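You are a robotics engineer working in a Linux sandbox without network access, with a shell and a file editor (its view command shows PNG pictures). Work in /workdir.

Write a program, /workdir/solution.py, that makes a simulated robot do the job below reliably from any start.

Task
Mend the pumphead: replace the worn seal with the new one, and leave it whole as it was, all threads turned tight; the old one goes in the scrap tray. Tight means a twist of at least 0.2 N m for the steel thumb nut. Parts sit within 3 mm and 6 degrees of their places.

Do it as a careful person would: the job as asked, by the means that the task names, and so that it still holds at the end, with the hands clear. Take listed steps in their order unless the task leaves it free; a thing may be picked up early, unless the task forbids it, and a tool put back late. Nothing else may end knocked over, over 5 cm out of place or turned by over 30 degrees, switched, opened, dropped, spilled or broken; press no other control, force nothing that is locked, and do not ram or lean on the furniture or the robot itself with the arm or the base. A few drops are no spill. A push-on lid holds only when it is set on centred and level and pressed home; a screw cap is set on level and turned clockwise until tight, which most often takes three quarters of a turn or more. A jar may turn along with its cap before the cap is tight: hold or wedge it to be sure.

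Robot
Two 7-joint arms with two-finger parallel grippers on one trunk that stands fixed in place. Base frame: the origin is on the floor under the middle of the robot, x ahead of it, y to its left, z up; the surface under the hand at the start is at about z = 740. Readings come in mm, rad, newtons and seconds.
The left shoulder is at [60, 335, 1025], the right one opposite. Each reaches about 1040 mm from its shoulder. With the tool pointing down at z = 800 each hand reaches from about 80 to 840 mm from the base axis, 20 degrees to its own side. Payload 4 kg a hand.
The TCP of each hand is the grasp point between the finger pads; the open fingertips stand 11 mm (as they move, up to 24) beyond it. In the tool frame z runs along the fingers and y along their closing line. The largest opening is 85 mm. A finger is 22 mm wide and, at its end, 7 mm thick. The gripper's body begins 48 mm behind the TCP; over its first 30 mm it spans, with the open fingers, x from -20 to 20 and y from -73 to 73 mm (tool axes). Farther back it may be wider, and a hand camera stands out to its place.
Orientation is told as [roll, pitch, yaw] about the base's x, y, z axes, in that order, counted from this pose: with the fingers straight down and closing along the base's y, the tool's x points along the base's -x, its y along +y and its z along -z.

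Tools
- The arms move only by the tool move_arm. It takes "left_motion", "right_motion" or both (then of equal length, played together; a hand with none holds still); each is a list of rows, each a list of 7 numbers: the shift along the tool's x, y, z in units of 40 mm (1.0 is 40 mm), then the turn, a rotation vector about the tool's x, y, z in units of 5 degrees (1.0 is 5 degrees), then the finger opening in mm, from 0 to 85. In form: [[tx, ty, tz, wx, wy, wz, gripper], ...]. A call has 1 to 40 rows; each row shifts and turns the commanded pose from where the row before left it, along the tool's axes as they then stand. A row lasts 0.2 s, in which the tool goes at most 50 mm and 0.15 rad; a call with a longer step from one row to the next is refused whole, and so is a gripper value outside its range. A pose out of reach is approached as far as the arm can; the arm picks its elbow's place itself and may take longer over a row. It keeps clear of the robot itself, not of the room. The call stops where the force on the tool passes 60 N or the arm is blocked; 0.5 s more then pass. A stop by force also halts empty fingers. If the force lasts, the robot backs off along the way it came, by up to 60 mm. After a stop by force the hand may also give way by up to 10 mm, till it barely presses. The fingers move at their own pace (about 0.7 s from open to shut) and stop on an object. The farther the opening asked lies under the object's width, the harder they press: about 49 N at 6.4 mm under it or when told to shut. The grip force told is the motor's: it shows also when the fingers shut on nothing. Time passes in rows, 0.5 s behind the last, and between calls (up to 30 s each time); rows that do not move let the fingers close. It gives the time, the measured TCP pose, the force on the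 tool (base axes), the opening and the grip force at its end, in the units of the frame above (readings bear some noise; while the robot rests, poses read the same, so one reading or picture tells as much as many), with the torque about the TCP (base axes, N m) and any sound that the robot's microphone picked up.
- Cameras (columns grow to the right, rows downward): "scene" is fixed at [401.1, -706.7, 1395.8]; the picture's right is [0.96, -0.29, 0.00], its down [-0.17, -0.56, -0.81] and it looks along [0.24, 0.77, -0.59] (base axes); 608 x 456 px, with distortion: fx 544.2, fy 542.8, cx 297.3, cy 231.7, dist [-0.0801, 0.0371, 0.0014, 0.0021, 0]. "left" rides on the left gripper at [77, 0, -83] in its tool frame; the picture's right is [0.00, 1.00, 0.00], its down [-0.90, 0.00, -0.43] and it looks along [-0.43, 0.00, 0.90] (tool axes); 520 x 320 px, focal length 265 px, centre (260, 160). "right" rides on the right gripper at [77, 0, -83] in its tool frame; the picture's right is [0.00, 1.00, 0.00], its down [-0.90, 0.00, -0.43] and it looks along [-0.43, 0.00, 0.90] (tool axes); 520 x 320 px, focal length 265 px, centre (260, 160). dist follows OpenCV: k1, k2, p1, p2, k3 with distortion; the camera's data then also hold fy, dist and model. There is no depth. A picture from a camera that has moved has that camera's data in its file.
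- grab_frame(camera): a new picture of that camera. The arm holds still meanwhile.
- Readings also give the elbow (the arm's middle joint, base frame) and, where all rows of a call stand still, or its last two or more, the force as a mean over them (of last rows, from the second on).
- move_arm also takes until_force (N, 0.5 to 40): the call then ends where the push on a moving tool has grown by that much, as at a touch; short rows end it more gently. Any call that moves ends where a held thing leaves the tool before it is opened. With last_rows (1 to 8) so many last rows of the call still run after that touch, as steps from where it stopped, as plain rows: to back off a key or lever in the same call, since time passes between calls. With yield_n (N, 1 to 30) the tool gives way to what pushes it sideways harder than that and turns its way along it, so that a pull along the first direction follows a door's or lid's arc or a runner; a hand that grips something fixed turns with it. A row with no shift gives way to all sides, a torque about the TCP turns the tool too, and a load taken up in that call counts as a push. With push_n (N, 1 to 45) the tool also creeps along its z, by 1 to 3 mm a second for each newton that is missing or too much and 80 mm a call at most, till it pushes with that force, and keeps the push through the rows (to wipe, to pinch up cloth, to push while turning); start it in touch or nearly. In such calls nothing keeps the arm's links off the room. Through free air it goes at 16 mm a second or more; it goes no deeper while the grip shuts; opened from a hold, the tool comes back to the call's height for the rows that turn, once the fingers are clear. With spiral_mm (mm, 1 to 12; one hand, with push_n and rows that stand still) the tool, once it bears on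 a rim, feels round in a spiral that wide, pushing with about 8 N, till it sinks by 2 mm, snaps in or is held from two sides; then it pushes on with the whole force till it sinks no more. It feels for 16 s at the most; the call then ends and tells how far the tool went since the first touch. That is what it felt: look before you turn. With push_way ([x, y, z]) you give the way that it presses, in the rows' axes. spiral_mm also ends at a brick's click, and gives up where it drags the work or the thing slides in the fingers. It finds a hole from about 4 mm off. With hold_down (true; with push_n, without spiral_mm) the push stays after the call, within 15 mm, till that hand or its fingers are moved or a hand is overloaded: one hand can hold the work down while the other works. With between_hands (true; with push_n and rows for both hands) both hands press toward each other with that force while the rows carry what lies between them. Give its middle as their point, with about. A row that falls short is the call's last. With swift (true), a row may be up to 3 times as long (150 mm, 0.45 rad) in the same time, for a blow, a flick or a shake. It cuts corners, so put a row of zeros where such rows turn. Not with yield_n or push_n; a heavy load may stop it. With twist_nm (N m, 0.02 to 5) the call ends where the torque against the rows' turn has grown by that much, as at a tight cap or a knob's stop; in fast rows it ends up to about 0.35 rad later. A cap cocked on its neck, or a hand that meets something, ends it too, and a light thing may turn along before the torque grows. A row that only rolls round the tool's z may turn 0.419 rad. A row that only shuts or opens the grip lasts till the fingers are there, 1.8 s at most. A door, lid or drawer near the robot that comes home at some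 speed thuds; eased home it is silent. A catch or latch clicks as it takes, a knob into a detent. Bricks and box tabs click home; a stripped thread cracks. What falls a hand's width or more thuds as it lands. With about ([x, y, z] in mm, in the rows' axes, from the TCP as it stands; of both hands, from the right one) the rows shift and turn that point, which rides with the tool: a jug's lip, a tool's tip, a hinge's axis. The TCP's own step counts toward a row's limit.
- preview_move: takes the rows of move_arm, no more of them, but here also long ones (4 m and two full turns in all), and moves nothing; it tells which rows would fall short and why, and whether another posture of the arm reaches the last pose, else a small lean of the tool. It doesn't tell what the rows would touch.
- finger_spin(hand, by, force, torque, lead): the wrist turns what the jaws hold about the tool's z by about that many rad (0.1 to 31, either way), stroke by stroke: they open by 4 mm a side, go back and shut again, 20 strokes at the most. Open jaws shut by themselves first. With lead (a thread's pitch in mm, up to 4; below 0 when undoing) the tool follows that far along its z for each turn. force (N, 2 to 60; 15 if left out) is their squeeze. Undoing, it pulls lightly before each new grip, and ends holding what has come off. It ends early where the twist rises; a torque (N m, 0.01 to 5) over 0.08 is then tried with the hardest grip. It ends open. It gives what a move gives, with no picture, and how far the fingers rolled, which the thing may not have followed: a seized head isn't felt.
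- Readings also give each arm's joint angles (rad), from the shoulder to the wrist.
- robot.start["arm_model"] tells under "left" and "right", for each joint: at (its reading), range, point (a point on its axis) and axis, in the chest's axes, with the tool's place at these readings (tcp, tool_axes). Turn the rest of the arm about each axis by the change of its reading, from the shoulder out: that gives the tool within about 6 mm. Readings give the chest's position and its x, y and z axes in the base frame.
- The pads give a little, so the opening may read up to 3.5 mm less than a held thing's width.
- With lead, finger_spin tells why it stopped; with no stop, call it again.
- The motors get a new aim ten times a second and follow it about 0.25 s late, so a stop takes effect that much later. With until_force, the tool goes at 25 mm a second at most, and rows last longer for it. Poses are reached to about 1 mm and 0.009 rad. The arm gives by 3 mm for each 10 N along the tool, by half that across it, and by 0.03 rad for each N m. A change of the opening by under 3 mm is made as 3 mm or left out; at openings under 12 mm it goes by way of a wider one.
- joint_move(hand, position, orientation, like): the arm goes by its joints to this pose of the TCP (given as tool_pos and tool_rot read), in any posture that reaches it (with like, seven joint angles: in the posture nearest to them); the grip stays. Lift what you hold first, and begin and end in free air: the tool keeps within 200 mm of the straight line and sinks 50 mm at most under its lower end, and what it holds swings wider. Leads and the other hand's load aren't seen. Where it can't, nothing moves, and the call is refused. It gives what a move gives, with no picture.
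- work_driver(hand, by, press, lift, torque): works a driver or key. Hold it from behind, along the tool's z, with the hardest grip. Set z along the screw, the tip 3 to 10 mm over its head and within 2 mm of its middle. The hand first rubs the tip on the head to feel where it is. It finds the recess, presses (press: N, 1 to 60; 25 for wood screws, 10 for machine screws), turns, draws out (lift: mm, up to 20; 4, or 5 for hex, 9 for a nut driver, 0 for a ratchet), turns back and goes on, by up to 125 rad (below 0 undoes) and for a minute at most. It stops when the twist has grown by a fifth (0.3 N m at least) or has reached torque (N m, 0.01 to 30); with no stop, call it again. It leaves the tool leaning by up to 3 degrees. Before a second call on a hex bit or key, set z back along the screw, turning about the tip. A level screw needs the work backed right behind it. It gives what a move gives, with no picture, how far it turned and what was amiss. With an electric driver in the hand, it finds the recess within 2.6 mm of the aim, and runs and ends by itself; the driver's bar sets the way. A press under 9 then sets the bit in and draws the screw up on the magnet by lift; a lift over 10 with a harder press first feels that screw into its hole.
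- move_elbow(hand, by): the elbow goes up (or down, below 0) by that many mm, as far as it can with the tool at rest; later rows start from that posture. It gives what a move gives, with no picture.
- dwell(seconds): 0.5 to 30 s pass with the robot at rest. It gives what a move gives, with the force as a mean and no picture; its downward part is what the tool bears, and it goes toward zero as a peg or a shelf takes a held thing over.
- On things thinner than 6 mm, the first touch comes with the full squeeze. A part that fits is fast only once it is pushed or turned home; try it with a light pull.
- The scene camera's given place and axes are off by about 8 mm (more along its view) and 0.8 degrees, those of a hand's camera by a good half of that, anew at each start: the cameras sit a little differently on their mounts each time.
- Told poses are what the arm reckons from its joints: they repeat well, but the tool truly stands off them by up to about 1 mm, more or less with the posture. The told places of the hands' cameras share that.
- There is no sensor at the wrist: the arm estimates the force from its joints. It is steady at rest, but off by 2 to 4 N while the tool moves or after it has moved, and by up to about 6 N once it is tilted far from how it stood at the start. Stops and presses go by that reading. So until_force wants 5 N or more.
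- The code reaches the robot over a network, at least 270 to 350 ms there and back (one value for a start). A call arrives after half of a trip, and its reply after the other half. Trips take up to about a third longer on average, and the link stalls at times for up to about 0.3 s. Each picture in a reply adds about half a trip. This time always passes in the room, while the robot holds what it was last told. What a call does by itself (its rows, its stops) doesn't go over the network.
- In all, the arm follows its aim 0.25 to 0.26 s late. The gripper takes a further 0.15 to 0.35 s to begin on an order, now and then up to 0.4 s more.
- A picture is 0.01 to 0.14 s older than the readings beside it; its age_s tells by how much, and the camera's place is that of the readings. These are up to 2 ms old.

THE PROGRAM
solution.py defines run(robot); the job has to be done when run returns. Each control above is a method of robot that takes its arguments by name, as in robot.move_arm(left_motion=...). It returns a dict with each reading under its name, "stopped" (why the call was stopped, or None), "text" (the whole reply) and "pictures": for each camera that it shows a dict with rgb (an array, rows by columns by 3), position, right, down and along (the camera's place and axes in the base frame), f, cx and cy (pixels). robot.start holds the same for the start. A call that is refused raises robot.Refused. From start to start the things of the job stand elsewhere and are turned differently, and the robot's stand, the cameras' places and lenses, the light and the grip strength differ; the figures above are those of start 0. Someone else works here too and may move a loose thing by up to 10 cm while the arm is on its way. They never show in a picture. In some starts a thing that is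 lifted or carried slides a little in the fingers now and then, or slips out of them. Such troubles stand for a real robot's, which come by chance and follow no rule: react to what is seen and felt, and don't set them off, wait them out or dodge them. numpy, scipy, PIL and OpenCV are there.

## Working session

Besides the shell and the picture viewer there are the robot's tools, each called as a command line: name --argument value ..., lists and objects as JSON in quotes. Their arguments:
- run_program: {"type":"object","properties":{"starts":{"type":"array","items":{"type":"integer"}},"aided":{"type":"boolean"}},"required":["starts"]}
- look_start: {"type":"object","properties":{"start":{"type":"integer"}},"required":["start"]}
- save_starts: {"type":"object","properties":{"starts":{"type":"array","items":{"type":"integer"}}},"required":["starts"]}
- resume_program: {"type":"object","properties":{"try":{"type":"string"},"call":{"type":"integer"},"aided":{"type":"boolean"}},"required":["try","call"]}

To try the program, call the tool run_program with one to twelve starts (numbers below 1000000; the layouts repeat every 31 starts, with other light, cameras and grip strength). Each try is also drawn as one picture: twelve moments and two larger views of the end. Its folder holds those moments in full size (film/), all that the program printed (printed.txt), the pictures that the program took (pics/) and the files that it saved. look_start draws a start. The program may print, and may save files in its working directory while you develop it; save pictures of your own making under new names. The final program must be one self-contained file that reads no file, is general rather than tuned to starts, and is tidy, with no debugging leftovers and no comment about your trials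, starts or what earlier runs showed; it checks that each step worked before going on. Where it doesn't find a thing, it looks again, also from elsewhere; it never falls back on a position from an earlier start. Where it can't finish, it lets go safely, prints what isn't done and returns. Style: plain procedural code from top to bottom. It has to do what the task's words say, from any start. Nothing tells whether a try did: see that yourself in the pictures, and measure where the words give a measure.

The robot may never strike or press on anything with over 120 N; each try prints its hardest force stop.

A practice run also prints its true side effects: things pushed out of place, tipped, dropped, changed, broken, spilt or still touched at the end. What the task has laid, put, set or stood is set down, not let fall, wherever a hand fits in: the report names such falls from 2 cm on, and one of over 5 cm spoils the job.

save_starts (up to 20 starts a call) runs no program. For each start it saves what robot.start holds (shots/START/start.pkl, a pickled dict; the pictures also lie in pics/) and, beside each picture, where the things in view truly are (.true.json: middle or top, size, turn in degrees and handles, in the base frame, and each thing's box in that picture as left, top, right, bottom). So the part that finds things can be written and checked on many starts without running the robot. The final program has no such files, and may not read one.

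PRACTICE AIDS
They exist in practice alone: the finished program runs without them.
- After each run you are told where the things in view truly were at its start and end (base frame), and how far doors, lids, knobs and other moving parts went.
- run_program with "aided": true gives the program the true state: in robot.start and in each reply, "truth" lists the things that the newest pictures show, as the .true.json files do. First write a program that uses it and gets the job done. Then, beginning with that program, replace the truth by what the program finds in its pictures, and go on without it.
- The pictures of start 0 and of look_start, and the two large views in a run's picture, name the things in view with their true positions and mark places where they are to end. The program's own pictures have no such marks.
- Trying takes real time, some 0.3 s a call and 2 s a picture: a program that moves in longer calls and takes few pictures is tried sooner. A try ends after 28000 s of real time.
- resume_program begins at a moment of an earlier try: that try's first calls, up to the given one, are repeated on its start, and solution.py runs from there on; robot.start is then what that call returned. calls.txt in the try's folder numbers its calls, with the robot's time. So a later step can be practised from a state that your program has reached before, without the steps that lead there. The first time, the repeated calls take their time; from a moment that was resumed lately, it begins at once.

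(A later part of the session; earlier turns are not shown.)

```bash
cd /workdir && echo "## 2"; grep -E '^(  fit|  lower|   \[3[0-3])' runs/021_start2/printed.txt | cut -c1-170; echo "## 1"; awk '/== head block -> aside/,0' runs/021_start1/printed.txt | grep -vE '^  plan_rel' | cut -c1-215 | tail -n +8 | head -64
```

```text
## 2
  fit: spread (14, 14, 6, 0, 0, 90) q=0.15 g=0.068 [692.2 -84.8 739.4] yaw -89.5 tilt 0/0 (1.3s cpu)
  fit: spread (14, 14, 6, 0, 0, 90) q=0.14 g=0.060 [692.3 -45.9 737.8] yaw -89.9 tilt 0/0 (1.2s cpu)
  fit: spread (14, 14, 6, 0, 0, 90) q=0.35 g=0.225 [686.8 -97.2 742.5] yaw -89.8 tilt 0/0 (1.3s cpu)
  fit: spread (14, 14, 6, 0, 0, 90) q=0.04 g=0.010 [ 802.3 -233.6  734.1] yaw -86.4 tilt 0/0 (1.3s cpu)
  fit: spread (14, 14, 6, 0, 0, 90) q=0.13 g=0.021 [671.4 -52.3 739.9] yaw -48.7 tilt 0/0 (1.3s cpu)
  fit: spread (14, 14, 6, 0, 0, 90) q=0.34 g=0.190 [685.2 -98.3 745.7] yaw -90.2 tilt 0/0 (1.3s cpu)
   [30] 68s r n=1 p=[ 683.9 -121.6  903.6] r=[   1.     1.8 -111.1] j7=0.42 F=[-0.4  1.  -0.3] Tz=0.03 o=0.0 g=36.2   ['right hand out of reach, approached as far as the 
   [31] 69s r n=2 p=[ 684.  -121.6  903.6] r=[   1.     1.8 -111. ] j7=0.42 F=[-0.4  1.1 -0.2] Tz=0.03 o=0.0 g=35.9   
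   [32] 72s r n=18 p=[ 685.3 -122.6  888.4] r=[   0.8    1.4 -111. ] j7=0.42 F=[ 0.8  0.1 -1.5] Tz=0.13 o=0.0 g=35.8 {'until_force': 7.0}  ['right hand out of reach, appr
  lower: 14.4 (0.0s cpu)
   [33] 75s r n=14 p=[ 378.3 -429.2 1050.7] r=[  0.3   0.1 -60.2] j7=1.33 F=[ 2.6 -0.3 -1.7] Tz=0.16 o=85.2 g=0.0   
## 1
  fit: spread (4, 4, 0, 0, 0, 5) q=0.41 g=0.174 [688.4  49.  810.5] yaw 89.5 tilt 0/0 (0.1s cpu)
   [186] 483s l n=14 p=[689.3  49.1 920.4] r=[-0.2  0.  -9.1] j7=2.81 F=[-2.8  0.1 -0.6] Tz=0.0 o=85.3 g=0.1   
   [187] picture left
  identify: head block points 1 q=0.10 g=0.115 [677.2  44.9 833.7] yaw 90.0 tilt 90/0; q=0.05 g=0.107 [677.3  49.2 833.2] yaw 89.6 tilt 90/-0; q=0.25 g=0.104 [665.   43.7 854.9] yaw 90.0 tilt 0/0 (19.4s cpu)
   [188] 504s l n=2 p=[664.6  43.4 969.5] r=[  0.1   0.  -13.3] j7=2.85 F=[-0.2  0.2 -0.9] Tz=0.21 o=60.5 g=0.1   
   [189] picture left
  identify: head block points 1 q=0.11 g=0.125 [674.1  44.8 840.8] yaw 90.1 tilt 90/0; q=0.07 g=0.121 [675.2  50.2 838.4] yaw 89.7 tilt 90/-0; q=0.12 g=0.106 [674.1  44.8 840.8] yaw 90.0 tilt 90/-180 (18.5s cpu)
   [190] 526s l n=11 p=[674.1  45.  955. ] r=[ 0.2  0.1 57.2] j7=1.67 F=[-3.1  0.5  0.3] Tz=0.31 o=60.5 g=0.1   
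   [191] picture left
  identify: head block points 1 q=0.11 g=0.125 [674.1  44.8 840.8] yaw 90.1 tilt 90/0; q=0.08 g=0.113 [674.7  47.9 839.1] yaw 89.3 tilt 90/-1; q=0.13 g=0.102 [673.6  44.7 842.2] yaw 90.2 tilt 90/-180 (18.8s cpu)
  identify: head block points 1 q=0.12 g=0.128 [680.3  37.5 838. ] yaw 89.6 tilt 90/-0; q=0.10 g=0.124 [680.5  32.3 837. ] yaw 90.1 tilt 90/-180; q=0.14 g=0.115 [680.6  37.3 836.5] yaw 89.6 tilt 90/180 (20.9s cpu)
  fit: spread (1, 1, 2, 4, 4, 2) q=0.18 g=0.081 [679.9  49.9 829.9] yaw 92.4 tilt 87/2 (0.3s cpu)
  fit: spread (2, 2, 4, 0, 0, 2) q=0.25 g=0.082 [683.3  51.8 825.1] yaw 89.7 tilt 0/0 (0.3s cpu)
  inspect: head block False from [674.1  44.8 840.8] yaw 90.1 tilt 90/0 (44.8s cpu)
   [192] 558s l n=1 p=[680.   47.9 941.3] r=[ 0.1  0.1 57.5] j7=1.67 F=[-0.4  0.   0.8] Tz=0.09 o=60.5 g=0.1   
   [193] picture left
  identify: head block points 1 q=0.08 g=0.135 [681.6  33.9 835. ] yaw 89.7 tilt 90/-0; q=0.27 g=0.099 [684.8  45.8 832.5] yaw 89.5 tilt 0/0; q=0.17 g=0.092 [693.   52.3 800.9] yaw 89.7 tilt 90/180 (21.4s cpu)
   [194] 583s l n=10 p=[680.6  33.3 949.4] r=[ -0.2  -0.1 126.5] j7=0.48 F=[-1.7  0.1 -0.4] Tz=-0.15 o=60.5 g=0.0   
   [195] picture left
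  identify: head block points 1 q=0.08 g=0.135 [681.6  33.9 835.1] yaw 89.9 tilt 90/-0; q=0.16 g=0.122 [682.1  36.9 832.6] yaw 88.8 tilt 90/-1; q=0.12 g=0.116 [681.5  38.3 835.1] yaw 89.4 tilt 90/179 (21.4s cpu)
  identify: head block points 1 q=0.29 g=0.130 [691.9  46.7 828.2] yaw 88.4 tilt 90/178; q=0.29 g=0.129 [692.1  46.4 829.3] yaw 88.3 tilt 90/178; q=0.32 g=0.112 [693.5  32.2 835.8] yaw 89.7 tilt 90/-0 (21.1s cpu)
  fit: spread (1, 1, 2, 4, 4, 2) q=0.24 g=0.094 [689.2  45.8 819.3] yaw 86.8 tilt 90/177 (0.3s cpu)
  fit: spread (2, 2, 4, 0, 0, 2) q=0.27 g=0.109 [686.4  47.5 818.8] yaw 88.4 tilt 0/0 (0.3s cpu)
  inspect: head block False from [681.6  33.9 835. ] yaw 89.7 tilt 90/-0 (48.1s cpu)
   [196] 616s l n=7 p=[689.1  48.7 921.1] r=[  0.2   0.2 171.1] j7=-0.26 F=[-1.5  0.5 -0.3] Tz=0.12 o=85.3 g=0.1   
   [197] picture left
  identify: head block points 2 q=0.11 g=0.098 [698.7  40.7 832.4] yaw 89.8 tilt 90/180; q=0.20 g=0.090 [712.   38.5 855.8] yaw 89.8 tilt 0/0; q=0.13 g=0.089 [698.8  40.3 832.8] yaw 89.4 tilt 90/-1 (41.3s cpu)
   [198] 648s l n=2 p=[687.3  49.1 970.9] r=[ -0.2   0.2 167.9] j7=-0.21 F=[-1.8 -0.7 -0.6] Tz=0.22 o=60.5 g=0.0   
   [199] picture left
  identify: head block points 1 q=0.27 g=0.140 [691.2  46.7 820.2] yaw 89.1 tilt 0/0; q=0.08 g=0.131 [698.4  46.7 838.8] yaw 89.9 tilt 90/180; q=0.20 g=0.124 [691.2  47.  820. ] yaw 89.4 tilt 180/-1 (17.6s cpu)
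   [200] 669s l n=10 p=[691.5  46.5 935.6] r=[   0.1    0.  -122.4] j7=-1.41 F=[-1.6  1.  -0.4] Tz=0.04 o=60.5 g=0.1   
   [201] picture left
  identify: head block points 1 q=0.32 g=0.158 [691.1  49.3 819.6] yaw 89.9 tilt 0/0; q=0.20 g=0.144 [690.7  47.4 818.2] yaw 89.7 tilt 180/-0; q=0.07 g=0.132 [698.6  46.7 839.8] yaw 89.9 tilt 90/180 (17.1s cpu)
  identify: head block points 1 q=0.24 g=0.144 [688.8  49.2 816.8] yaw 89.7 tilt 90/180; q=0.24 g=0.141 [690.2  51.  823.1] yaw 89.5 tilt 180/-1; q=0.23 g=0.132 [693.1  51.  832.5] yaw 86.7 tilt 90/177 (17.7s cpu)
  fit: spread (1, 1, 2, 4, 4, 2) q=0.41 g=0.200 [689.1  48.  813.2] yaw 90.9 tilt 176/-94 (0.3s cpu)
  fit: spread (2, 2, 4, 0, 0, 2) q=0.57 g=0.250 [688.4  49.1 810.2] yaw 89.8 tilt 0/0 (0.3s cpu)
  inspect: head block True from [691.2  46.7 820.2] yaw 89.1 tilt 0/0 (39.8s cpu)
  find: head block [689.1  48.  813.2] yaw 90.9 tilt 176/-94 TRUE [688.  50. 811.] yaw -90.0 tilt 0 err [ 1.1 -2.   2.2] (252.5s cpu)
  plan_grasp: head block left cost 1.28 pose [689.1  48.  830.3 270.9   0.    0. ] off [ 0.   0.  17.1] lean -4 facing 180 tip -180 (0.0s cpu)
  plan_grasp: head block right cost 2.77 pose [689.1  45.1 830.1 -89.1 -10.    0. ] off [-0.  -0.  17.1] lean -14 facing 180 tip -180 (0.0s cpu)
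   [202] 701s l n=5 p=[687.9  48.5 874. ] r=[ -0.3   0.  -89. ] j7=-1.96 F=[-1.3 -0.1  0.7] Tz=0.26 o=50.4 g=0.1   
   [203] 702s l n=1 p=[689.6  47.8 858.6] r=[ -0.2   0.  -89.2] j7=-1.96 F=[-1.2 -1.   0.6] Tz=0.19 o=50.4 g=0.1   
   [204] 703s l n=2 p=[689.6  48.3 858. ] r=[ -0.3   0.  -89.2] j7=-1.96 F=[-1.6 -0.1  0.2] Tz=0.24 o=50.4 g=0.1   
   [205] 706s l n=12 p=[689.4  47.9 828.9] r=[  0.1   0.3 -89.2] j7=-1.95 F=[-2.2  0.7  0.9] Tz=0.32 o=50.4 g=0.1 {'until_force': 7.0}  
  lower: -1.4 (0.0s cpu)
   [206] 708s l n=2 p=[688.5  47.8 829.8] r=[  0.    0.2 -89.3] j7=-1.95 F=[-4.6  0.6  1.3] Tz=0.21 o=33.5 g=39.6   
   [207] 711s l n=8 p=[689.6  48.3 891. ] r=[  0.1   0.3 -89.1] j7=-1.96 F=[-2.   1.1 -5.4] Tz=0.17 o=33.5 g=39.6   
   [208] 713s l n=16 p=[563.   44.4 893.6] r=[ -27.1    2.5 -134.6] j7=-1.29 F=[ 0.5  0.6 -5.4] Tz=0.22 o=33.5 g=40.0   ['left hand out of reach, approached as far as the arm can: row 9 (row 9: joint 6 at its end (1
   [209] 715s l n=8 p=[552.6  40.6 882.6] r=[ -30.     3.  -140.4] j7=-1.22 F=[-0.1  0.6 -5.1] Tz=0.42 o=33.5 g=39.8   ['left hand out of reach, approached as far as the arm can: row 2 (row 2: joint 6 at its end (1 
   [210] picture left
  fit: spread (2.5, 1.5, 0, 0, 0, 0) q=0.18 g=0.028 [548.8  47.8 867.5] yaw 41.7 tilt 150/133 (0.1s cpu)
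  fit: spread (9, 1.5, 7, 0, 25, 0) q=0.39 g=0.149 [548.9  49.3 865.8] yaw 39.7 tilt 150/125 (1.3s cpu)
  measure_hold: head block off [ 1.8  0.  19.2] lean -0.3 TRUE [549.  50. 867.] yaw -140.0 tilt 30 err [-0.4 -0.3 -0.9] (1.4s cpu)
   [211] 718s l n=7 p=[547.5  38.6 877.1] r=[ -31.5    2.8 -143.5] j7=-1.19 F=[ 0.5  1.2 -5.6] Tz=0.34 o=33.5 g=39.6   ['left hand out of reach, approached as far as the arm can: row 1 (row 1: joint 6 at its end (1 
   [212] 719s l n=7 p=[539.1  33.7 867.4] r=[ -34.3    2.8 -149. ] j7=-1.08 F=[-0.9  0.7 -5.2] Tz=0.36 o=33.5 g=39.5   ['left hand out of reach, approached as far as the arm can: row 2 (row 2: joint 6 at its end (1 
   [213] 722s l n=40 p=[525.6  25.1 844.7] r=[ -39.5    2.8 -157.9] j7=-1.02 F=[ 0.3 -1.3 -5.8] Tz=0.34 o=33.5 g=39.6 {'until_force': 7.0}  ['left hand out of reach, approached as far as the arm can: row 13 (row 13:
Stopped: row 1 steps farther than a row can; nothing moved. Not done: head block (aside), worn seal (tray), new seal (seat), head block (seat), clamp bar (seat), outlet nut (seat), inlet nut (seat).
   [214] 724s l n=5 p=[513.2  19.8 833. ] r=[ -44.6    2.5 -164.7] j7=-0.90 F=[-0.5  0.  -3.7] Tz=0.3 o=33.5 g=39.2   ['left hand out of reach, approached as far as the arm can: row 2 (row 2: joint 6 at its end (1 i
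   [215] 726s l n=3 p=[488.1   5.1 804.3] r=[-56.5   0.3 179.6] j7=-0.70 F=[-0.6  0.1 -5. ] Tz=0.31 o=33.5 g=39.7   
   [216] picture left
  fit: spread (2.5, 1.5, 0, 0, 0, 0) q=0.34 g=0.125 [488.2  20.8 793.3] yaw -0.1 tilt 124/90 (0.1s cpu)
  fit: spread (9, 1.5, 7, 0, 25, 0) q=0.35 g=0.136 [489.1  19.9 793.8] yaw -0.4 tilt 124/89 (1.3s cpu)
  measure_hold: head block off [-0.   0.  19.2] lean -0.3 TRUE [489.  20. 794.] yaw 180.0 tilt 57 err [-0.8  1.1 -0.3] (1.4s cpu)
   [217] 729s l n=3 p=[485.5 -15.6 804. ] r=[-56.7  -0.1 164.5] j7=-0.58 F=[-1.4  0.3 -6. ] Tz=0.14 o=33.5 g=40.2   
```

```bash
cd /workdir && wc -l dev/main.py && sed -n 1,420p dev/main.py
```

```text
1198 dev/main.py
"""Replaces the worn seal of the pumphead with the new one.

The hand cameras survey the bench and are calibrated on the pump. The thumb nuts, the clamp bar and
the head block are laid aside, the worn seal goes into the scrap tray and the new one onto the
piston, and the parts go back in reverse order. Each part is found anew before it is taken,
measured in the fingers before it is put down, and looked at afterwards.

Lengths are in mm and angles in degrees. The place of a thing is (centre, axes). A pose of the tool
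is (x, y, z, yaw, tilt, cant): the tilt turns it about the closing line of the fingers, and the cant
lifts one finger above the other.
"""
from itertools import product
from types import SimpleNamespace

import cv2
import numpy as np
from scipy.optimize import least_squares
from scipy.spatial.transform import Rotation

UP = np.array([0.0, 0.0, 1.0])
LEVEL = np.eye(3)

SIDE = {"left": 1, "right": -1}
SHOULDER = {hand: np.array([60.0, 330.0 * side, 1025.0]) for hand, side in SIDE.items()}
REST = {hand: np.array([380.0, 430.0 * side, 1050.0, 60.0 * side, 0, 0]) for hand, side in SIDE.items()}
WRIST = 309.5                       # from the tool point back to the wrist
REACH = 733.0                       # from the shoulder to the wrist
WINDING = np.array([12.0, 322.0])   # the range of the last joint, as a yaw from the arm's direction
TILTS = (-45, 30)                   # beyond these the flange or the camera meets the table
EYE = np.array([77.0, 0.0, -83.0])  # the hand camera in the tool's frame, and where it looks
GAZE = np.array([-0.43, 0.0, 0.9])

CELL = 2.0                          # the map of the bench
CORNER = np.array([250.0, -600.0])
CELLS = np.stack(np.mgrid[:376, :601], -1) * CELL + CORNER

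NUT_WIDTH = 26
PITCH = 1.0                         # of the studs' thread
THREAD = 6.5                        # from where a nut starts to where it is tight
CLEARANCE = 16                      # by which the fingers open wider than a part
TWIST = 0.25                        # N m that a tight nut has to resist

now = SimpleNamespace()             # all that the program knows about the robot and the bench


class Mishap(Exception):
    """A step went wrong and can be tried again."""


class Unfinished(Exception):
    """The job cannot be carried on."""


# ---------------------------------------------------------------- shapes

def circle(radius, z, face, x=0.0, wall=False):
    """Edge points of a level circle, each with its tangent and the normals of its two faces."""
    angle = np.linspace(0, 2 * np.pi, max(12, int(radius * 3)), endpoint=False)
    out = np.stack([np.cos(angle), np.sin(angle), 0 * angle], 1)
    flat = np.tile(UP * face, (len(angle), 1))
    return np.stack([out * radius + [x, 0, z], np.cross(UP, out), flat, out if wall else flat], 1)


def outline(length, width, z, face, corner=3.0, step=4.0):
    """Edge points of a level rectangle, without its rounded corners."""
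    points = []
    for out in np.array([[1, 0, 0], [-1, 0, 0], [0, 1, 0], [0, -1, 0]], float):
        along = np.cross(UP, out)
        away, half = (length / 2, width / 2) if out[0] else (width / 2, length / 2)
        for s in np.linspace(corner - half, half - corner, int(2 * half / step)):
            points.append([out * away + along * s + UP * z, along, UP * face, out])
    return np.array(points)


def block(low, high, step=6.0):
    """Points on the surface of a box."""
    ticks = [np.linspace(a, b, int(np.ceil((b - a) / step)) + 1) for a, b in zip(low, high)]
    points = np.stack(np.meshgrid(*ticks), -1).reshape(-1, 3)
    return points[(np.isclose(points, low) | np.isclose(points, high)).any(1)]


def drilled_block(length, width, height):
    """Edges of a block with two holes for the studs."""
    return np.vstack([edge for face in (1, -1) for edge in (
        outline(length, width, face * height / 2, face),
        circle(3.35, face * height / 2, face, 25), circle(3.35, face * height / 2, face, -25))])


def part(size, edges, colour, tips, seat=None, bite=2.8, round=False, mark=(0, 0, 0), body=None):
    """A loose thing, described from its centre.

    It is spotted by the colour at its mark and can lie tipped about its x axis by any of the tips.
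    Its seat is counted from the pump's foot, and the fingertips reach past its centre by the bite.
    """
    size = np.array(size, float)
    return SimpleNamespace(size=size, edges=np.vstack(edges), colour=colour, tips=tips, seat=seat, bite=bite,
                           round=round, mark=np.array(mark, float),
                           body=block(-size / 2, size / 2) if body is None else np.vstack(body))


NUT_TOP = np.vstack([circle(3.3, 7.5, 1), circle(12.2, 7.5, 1, wall=True)])
NUT = [NUT_TOP, circle(12.9, -1.5, -1, wall=True), circle(7, -7.5, -1), circle(3.2, -7.5, -1)]
SEAL = [circle(3.3, 4.5, 1), circle(5.3, 4.5, 1), circle(6.9, 4.5, 1), circle(8.9, 4.5, 1, wall=True),
        circle(8.7, -4.5, -1, wall=True), circle(3.3, -4.5, -1)]
PARTS = {
    "inlet nut": part((26, 26, 15), NUT, None, (0, 45, 90, 180), (25, 0, 102.5), 4.0, True, body=[np.vstack(NUT)[:, 0]]),
    "outlet nut": part((26, 26, 15), NUT, None, (0, 45, 90, 180), (-25, 0, 102.5), 4.0, True, body=[np.vstack(NUT)[:, 0]]),
    "clamp bar": part((70, 22, 9), [drilled_block(69.5, 21.6, 9)], "blue", (0, 90), (0, 0, 90.5)),
    "head block": part((100, 34, 30), [drilled_block(69.9, 33.8, 30), circle(9.2, -15, -1)], "blue",
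                       (0, 90, -90, 180), (0, 0, 71), 6.0, mark=(46, 0, 0),
                       body=[block((-35, -17, -15), (35, 17, 15)), block((-50, -5, -5), (50, 5, 5))]),
    "worn seal": part((18, 18, 9), SEAL, "brown", (0, 45, 90, 180), (0, 0, 68.5), round=True, body=[np.vstack(SEAL)[:, 0]]),
    "new seal": part((18, 18, 9), SEAL, "yellow", (0, 45, 90, 180), (0, 0, 68.5), round=True, body=[np.vstack(SEAL)[:, 0]]),
    "scrap tray": part((120, 90, 22), [outline(119.5, 89.5, 11, 1, 10), outline(115, 85.5, 11, 1, 10)], "red", (0,)),
}
NUTS = ("inlet nut", "outlet nut")

# The fixed body of the pump as (x, length, width, height): plate, drive, wash housing, backup ring,
# piston and studs. Its x axis points to the blue inlet.
PUMP_BODY = [(0, 150, 90, 8), (0, 84, 54, 42), (0, 70, 34, 56), (0, 18, 18, 64), (0, 6, 6, 77),
             (25, 6, 6, 108), (-25, 6, 6, 108)]
SCREW = circle(4.3, 0, 1)
LANDMARKS = ([(SCREW, np.array([x, y, 8.5])) for x in (-63, 63) for y in (-33, 33)]
             + [(NUT_TOP, np.array(PARTS[name].seat)) for name in NUTS])


def shifted(edges, by):
    return edges + np.array([by, [0, 0, 0], [0, 0, 0], [0, 0, 0]], float)


BASE_EDGES = np.vstack([outline(150, 90, 8, 1, step=6), outline(84, 54, 42, 1, step=6)]
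                       + [shifted(*landmark) for landmark in LANDMARKS[:4]])
PUMP_EDGES = np.vstack([BASE_EDGES] + [shifted(*landmark) for landmark in LANDMARKS[4:]])


def finger_length(opening):
    """How far the fingertips stand beyond the tool point."""
    return np.sqrt(57 ** 2 - (opening / 2 - 5.5) ** 2) - 32.7


def finger_shape(opening, side):
    tip, y = finger_length(opening), opening / 2
    return np.vstack([block((-11, y, tip - 38), (11, y + 7, tip), 5.5),
                      block((-11, y + 2, tip - 38), (11, y + 14, tip - 18), 7),
                      block((-18, y + 2, -60), (18, y + 30, tip - 42), 8)]) * [1, side, 1]


def hand_shape(opening):
    """Points on the fingers, the gripper's body, the flange and the camera, in the tool's frame."""
    return np.vstack([finger_shape(opening, 1), finger_shape(opening, -1),
                      block((-20, -73, -78), (20, 73, -48), 9), block((-48, -48, -220), (48, 48, -78), 12),
                      block((50, -25, -125), (105, 25, -68), 9)])


def turn(axis, angle):
    return Rotation.from_euler(axis, angle, degrees=True).as_matrix()


def heading(vector):
    return np.degrees(np.arctan2(vector[..., 1], vector[..., 0]))


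def wrapped(angle):
    return (angle + 180) % 360 - 180


# ---------------------------------------------------------------- the map of the bench

def disc(radius):
    size = 2 * int(radius / CELL) + 1
    return cv2.getStructuringElement(cv2.MORPH_ELLIPSE, (size, size))


def trimmed(cells, radius):
    """The cells without their specks and narrow strips."""
    return cv2.morphologyEx(np.uint8(cells), cv2.MORPH_OPEN, disc(radius)) > 0


def cell_of(points):
    index = np.rint((points[..., :2] - CORNER) / CELL).astype(int)
    return index[..., 0].clip(0, CELLS.shape[0] - 1), index[..., 1].clip(0, CELLS.shape[1] - 1)


def footprint(points):
    """The cells under the convex hull of the points."""
    corners = np.rint((points[:, 1::-1] - CORNER[::-1]) / CELL * 16).astype(np.int32)
    mask = np.zeros(CELLS.shape[:2], np.uint8)
    return cv2.fillConvexPoly(mask, cv2.convexHull(corners), 1, shift=4) > 0


def rectangle(place, length, width, x=0.0):
    corners = np.array([[x + a * length / 2, b * width / 2, 0] for a in (-1, 1) for b in (-1, 1)])
    return footprint(place[0] + corners @ place[1].T)


def relief(without=None):
    """The height of all that is known to stand on the bench, but for one part and the held one."""
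    height = now.ground + np.float32(now.table)
    pump = now.pump[now.hand]
    for x, length, width, top in PUMP_BODY:
        height[rectangle(pump, length, width, x)] = now.table + top
    for name, (centre, axes) in now.place.items():
        if name == without or (now.hold and name == now.hold.name):
            continue
        points = centre + PARTS[name].body @ axes.T
        under = footprint(points)
        if name == "scrap tray":
            floor = rectangle((centre, axes), 108, 78)
            height[floor] = np.maximum(height[floor], points[:, 2].min() + 4)
            under &= ~floor
        height[under] = np.maximum(height[under], points[:, 2].max())
    return height


def headroom(poses, shape, height, margin):
    """How far a shape on the tool stays above the relief at each pose, with a margin to the sides."""
    poses = np.atleast_2d(poses)
    points = shape @ tool_axes(poses).transpose(0, 2, 1) + poses[:, None, :3]
    return (points[..., 2] - cv2.dilate(height, disc(margin))[cell_of(points)]).min(1)


def in_sight(eye, point, height):
    line = np.linspace(point, eye, 120)[2:]
    return (line[:, 2] >= height[cell_of(line)]).all()


def map_bench(views):
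    """Sorts the bench into bare table, the parts board and tall things such as the leaflet."""
    points = np.dstack([CELLS, np.full(CELLS.shape[:2], now.table)])
    seen, bare, board, red = np.any([[sample(view, mask, points) for mask in (
        view.clear, view.colour["table"], view.colour["board"], view.colour["red"])] for view in views], 0)
    bare = trimmed(bare, 6)
    known = rectangle(now.pump[now.hand], 156, 96) | trimmed(red, 6)

    count, labels, stats, _ = cv2.connectedComponentsWithStats(np.uint8(trimmed(board & ~bare & ~known, 6)))
    for label in range(1, count):
        if stats[label, cv2.CC_STAT_AREA] * CELL ** 2 > 10000:
            now.ground[footprint(CELLS[labels == label])] = 8

    tall = trimmed(seen & ~bare & ~known & (now.ground == 0), 24)
    rise = np.zeros(CELLS.shape[1])
    for row, cells in zip(now.ground, tall):  # they are taken to lean steeply away from the robot
        rise = np.minimum(rise + 1.9 * CELL, 270) * cells
        row[cells] = rise[cells]
    now.tall = cv2.dilate(np.uint8(tall), disc(4)) > 0
    now.bare = ~trimmed(~bare, 16)


# ---------------------------------------------------------------- moving

def pose_at(point, yaw, tilt=0.0, cant=0.0):
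    return np.r_[point[:3], yaw, tilt, cant]


def tool_axes(pose):
    return turn("ZYX", pose[..., 3:] * [1, -1, 1]) @ turn("y", 180)


def measured(hand):
    axes = Rotation.from_euler("xyz", now.reading[hand + "_tool_rot"]).as_matrix() @ turn("y", 180)
    return np.array(now.reading[hand + "_tool_pos"], float), axes


def opening_of(hand):
    return now.reading[hand + "_opening"]


def pose_of(hand):
    """The commanded pose. The last joint tells how far round the yaw has gone."""
    position, axes = now.aim[hand]
    winding = 180 - np.degrees(now.reading[hand + "_joint angles"][6])
    rough = heading(position - SHOULDER[hand]) + SIDE[hand] * winding
    yaw, pitch, cant = Rotation.from_matrix(axes @ turn("y", 180)).as_euler("ZYX", degrees=True)
    return pose_at(position, rough + wrapped(yaw - rough), -pitch, cant)


def yaw_range(hand, point):
    return np.sort(heading(point[:3] - SHOULDER[hand]) + SIDE[hand] * WINDING)


def hand_for(point):
    return min(SIDE, key=lambda hand: np.linalg.norm(point - SHOULDER[hand]))


def wrist_of(hand, poses):
    return poses[:, :3] - WRIST * tool_axes(poses)[:, :, 2] - SHOULDER[hand]


def in_reach(hand, poses):
    wrist = wrist_of(hand, poses)
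    winding = SIDE[hand] * (poses[:, 3] - heading(wrist))
    return ((np.linalg.norm(wrist, axis=1) <= REACH) & (np.linalg.norm(wrist[:, :2], axis=1) >= 260)
            & (winding >= WINDING[0] - 1) & (winding <= WINDING[1] + 1))


def pulled_into_reach(hand, poses):
    wrist = wrist_of(hand, poses)
    most = np.sqrt(REACH ** 2 - wrist[:, 2] ** 2)
    share = np.maximum(0, 1 - most / np.linalg.norm(wrist[:, :2], axis=1))
    return poses - np.pad(wrist[:, :2] * share[:, None], ((0, 0), (0, 4)))


def raised(poses, by):
    return poses + np.multiply.outer(by, [0, 0, 1, 0, 0, 0])


def play(hand, steps, **options):
    """Runs steps (shift in mm and turn in degrees, along the tool's axes). Tells if they were stopped."""
    rows = [[*map(float, np.divide(step, [40, 40, 40, 5, 5, 5])), float(now.grip[hand])] for step in steps]
    now.reading = now.robot.move_arm(**{hand + "_motion": rows}, **options)
    stopped = now.reading["stopped"]
    position, axes = now.aim[hand]
    for step in steps:
        position = position + axes @ step[:3]
        axes = axes @ Rotation.from_rotvec(step[3:], degrees=True).as_matrix()
    fell_short = stopped or "out of reach" in now.reading["text"]
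    now.aim[hand] = measured(hand) if fell_short else (position, axes)
    if now.hold and ("left the tool" in (stopped or "") or opening_of(hand) < now.hold.width * 0.7):
        name, now.hold, position = now.hold.name, None, measured(hand)[0]
        now.place[name] = np.r_[position[:2], relief(name)[cell_of(position)] + PARTS[name].size[2] / 2], LEVEL
        raise Mishap("it slipped out of the fingers")
    if stopped and not options:
        raise Mishap("the arm was stopped: " + stopped)
    return bool(stopped)


def follow(hand, poses, **options):
    """Goes through the poses, one a row."""
    for first in range(0, len(poses), 40):
        position, axes = now.aim[hand]
        steps = []
        for pose in poses[first:first + 40]:
            twist = Rotation.from_matrix(axes.T @ tool_axes(pose)).as_rotvec(degrees=True)
            steps.append(np.r_[axes.T @ (pose[:3] - position), twist])
            position, axes = pose[:3], tool_axes(pose)
        if play(hand, steps, **options):
            return True
    return False


def between(start, goal, step):
    rows = max(1, np.linalg.norm((goal - start)[:3]) / step, np.linalg.norm((goal - start)[3:]) / 7)
    return np.linspace(start, goal, int(np.ceil(rows)) + 1)[1:]


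def glide(hand, goal, step=30.0):
    """Goes straight through free air, and lets the aim follow where the tool really lands."""
    follow(hand, pulled_into_reach(hand, between(pose_of(hand), goal, step)))
    position, axes = now.aim[hand]
    real_position, real_axes = measured(hand)
    error = Rotation.from_matrix(real_axes @ axes.T).as_rotvec()
    now.aim[hand] = (position + 0.3 * (real_position - position),
                     Rotation.from_rotvec(0.3 * error).as_matrix() @ axes)


def lower(hand, goal, past=0.0, force=7.0):
    """Goes down to a pose, or past it, until it touches. Tells how far above the pose it ended."""
    follow(hand, between(pose_of(hand), raised(goal, -past), 2.5), until_force=force)
    return measured(hand)[0][2] - goal[2]


def set_fingers(hand, opening):
    now.grip[hand] = opening
    play(hand, np.zeros((2, 6)))


def roll(hand, yaw, rise=0.0, **options):
    """Turns the tool about its own axis to a yaw. Tells if it was stopped."""
    angle = pose_of(hand)[3] - yaw
    rows = max(1, int(np.ceil(abs(angle) / 23)))
    return play(hand, np.tile([0, 0, -rise / rows, 0, 0, angle / rows], (rows, 1)), **options)


def held_shape(hold):
    return hold.offset + PARTS[hold.name].body @ held_axes(hold).T


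def held_axes(hold):
    return turn("YZX", [hold.lean + 180, hold.facing, hold.tip])


def safe_height(hand, poses):
    """The height at which hand and load clear everything at these poses."""
    shape = hand_shape(min(85.0, max(opening_of(hand), now.grip[hand])))
    if now.hold:
        shape = np.vstack([shape, held_shape(now.hold)])
    height = np.maximum(relief(), now.table + 20) if now.pump else np.float32(now.ground + now.table + 150)
    return (np.atleast_2d(poses)[:, 2] + 9 - headroom(poses, shape, height, 14)).max()


def travel(hand, goal, opening=None):
    """Goes up, across and down to the goal, or to the lowest safe height above it."""
    if now.hand != hand:
        travel(now.hand, REST[now.hand])
        now.hand = hand
    start = pose_of(hand)
    goal = raised(goal, max(0, safe_height(hand, goal) - goal[2]))
    way = pulled_into_reach(hand, np.vstack([start, between(start, goal, 8)]))
    over = safe_height(hand, way)
    if over > start[2] + 1:
        glide(hand, raised(start, over - start[2]), 8 if now.hold else 16)
    if opening is not None:
        now.grip[hand] = opening
    glide(hand, raised(goal, max(0, over - goal[2])), 20 if now.hold else 35)
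    if over > goal[2] + 1:
        glide(hand, goal, 20)


# ---------------------------------------------------------------- seeing

def shades(rgb):
    """Red against green, blue against green and brightness, all as logarithms."""
    log = np.log(cv2.GaussianBlur(rgb.astype(np.float32), (0, 0), 1.0) + 10)
    return np.dstack([log[..., 0] - log[..., 1], log[..., 2] - log[..., 1], log[..., 1]])


def table_shade(rgb):
    """The shade of the green table, which fills most of a picture taken from high up."""
    pixels = shades(rgb)[:185].reshape(-1, 3)
    pixels = pixels[pixels[:, 2] > np.log(70)]
```

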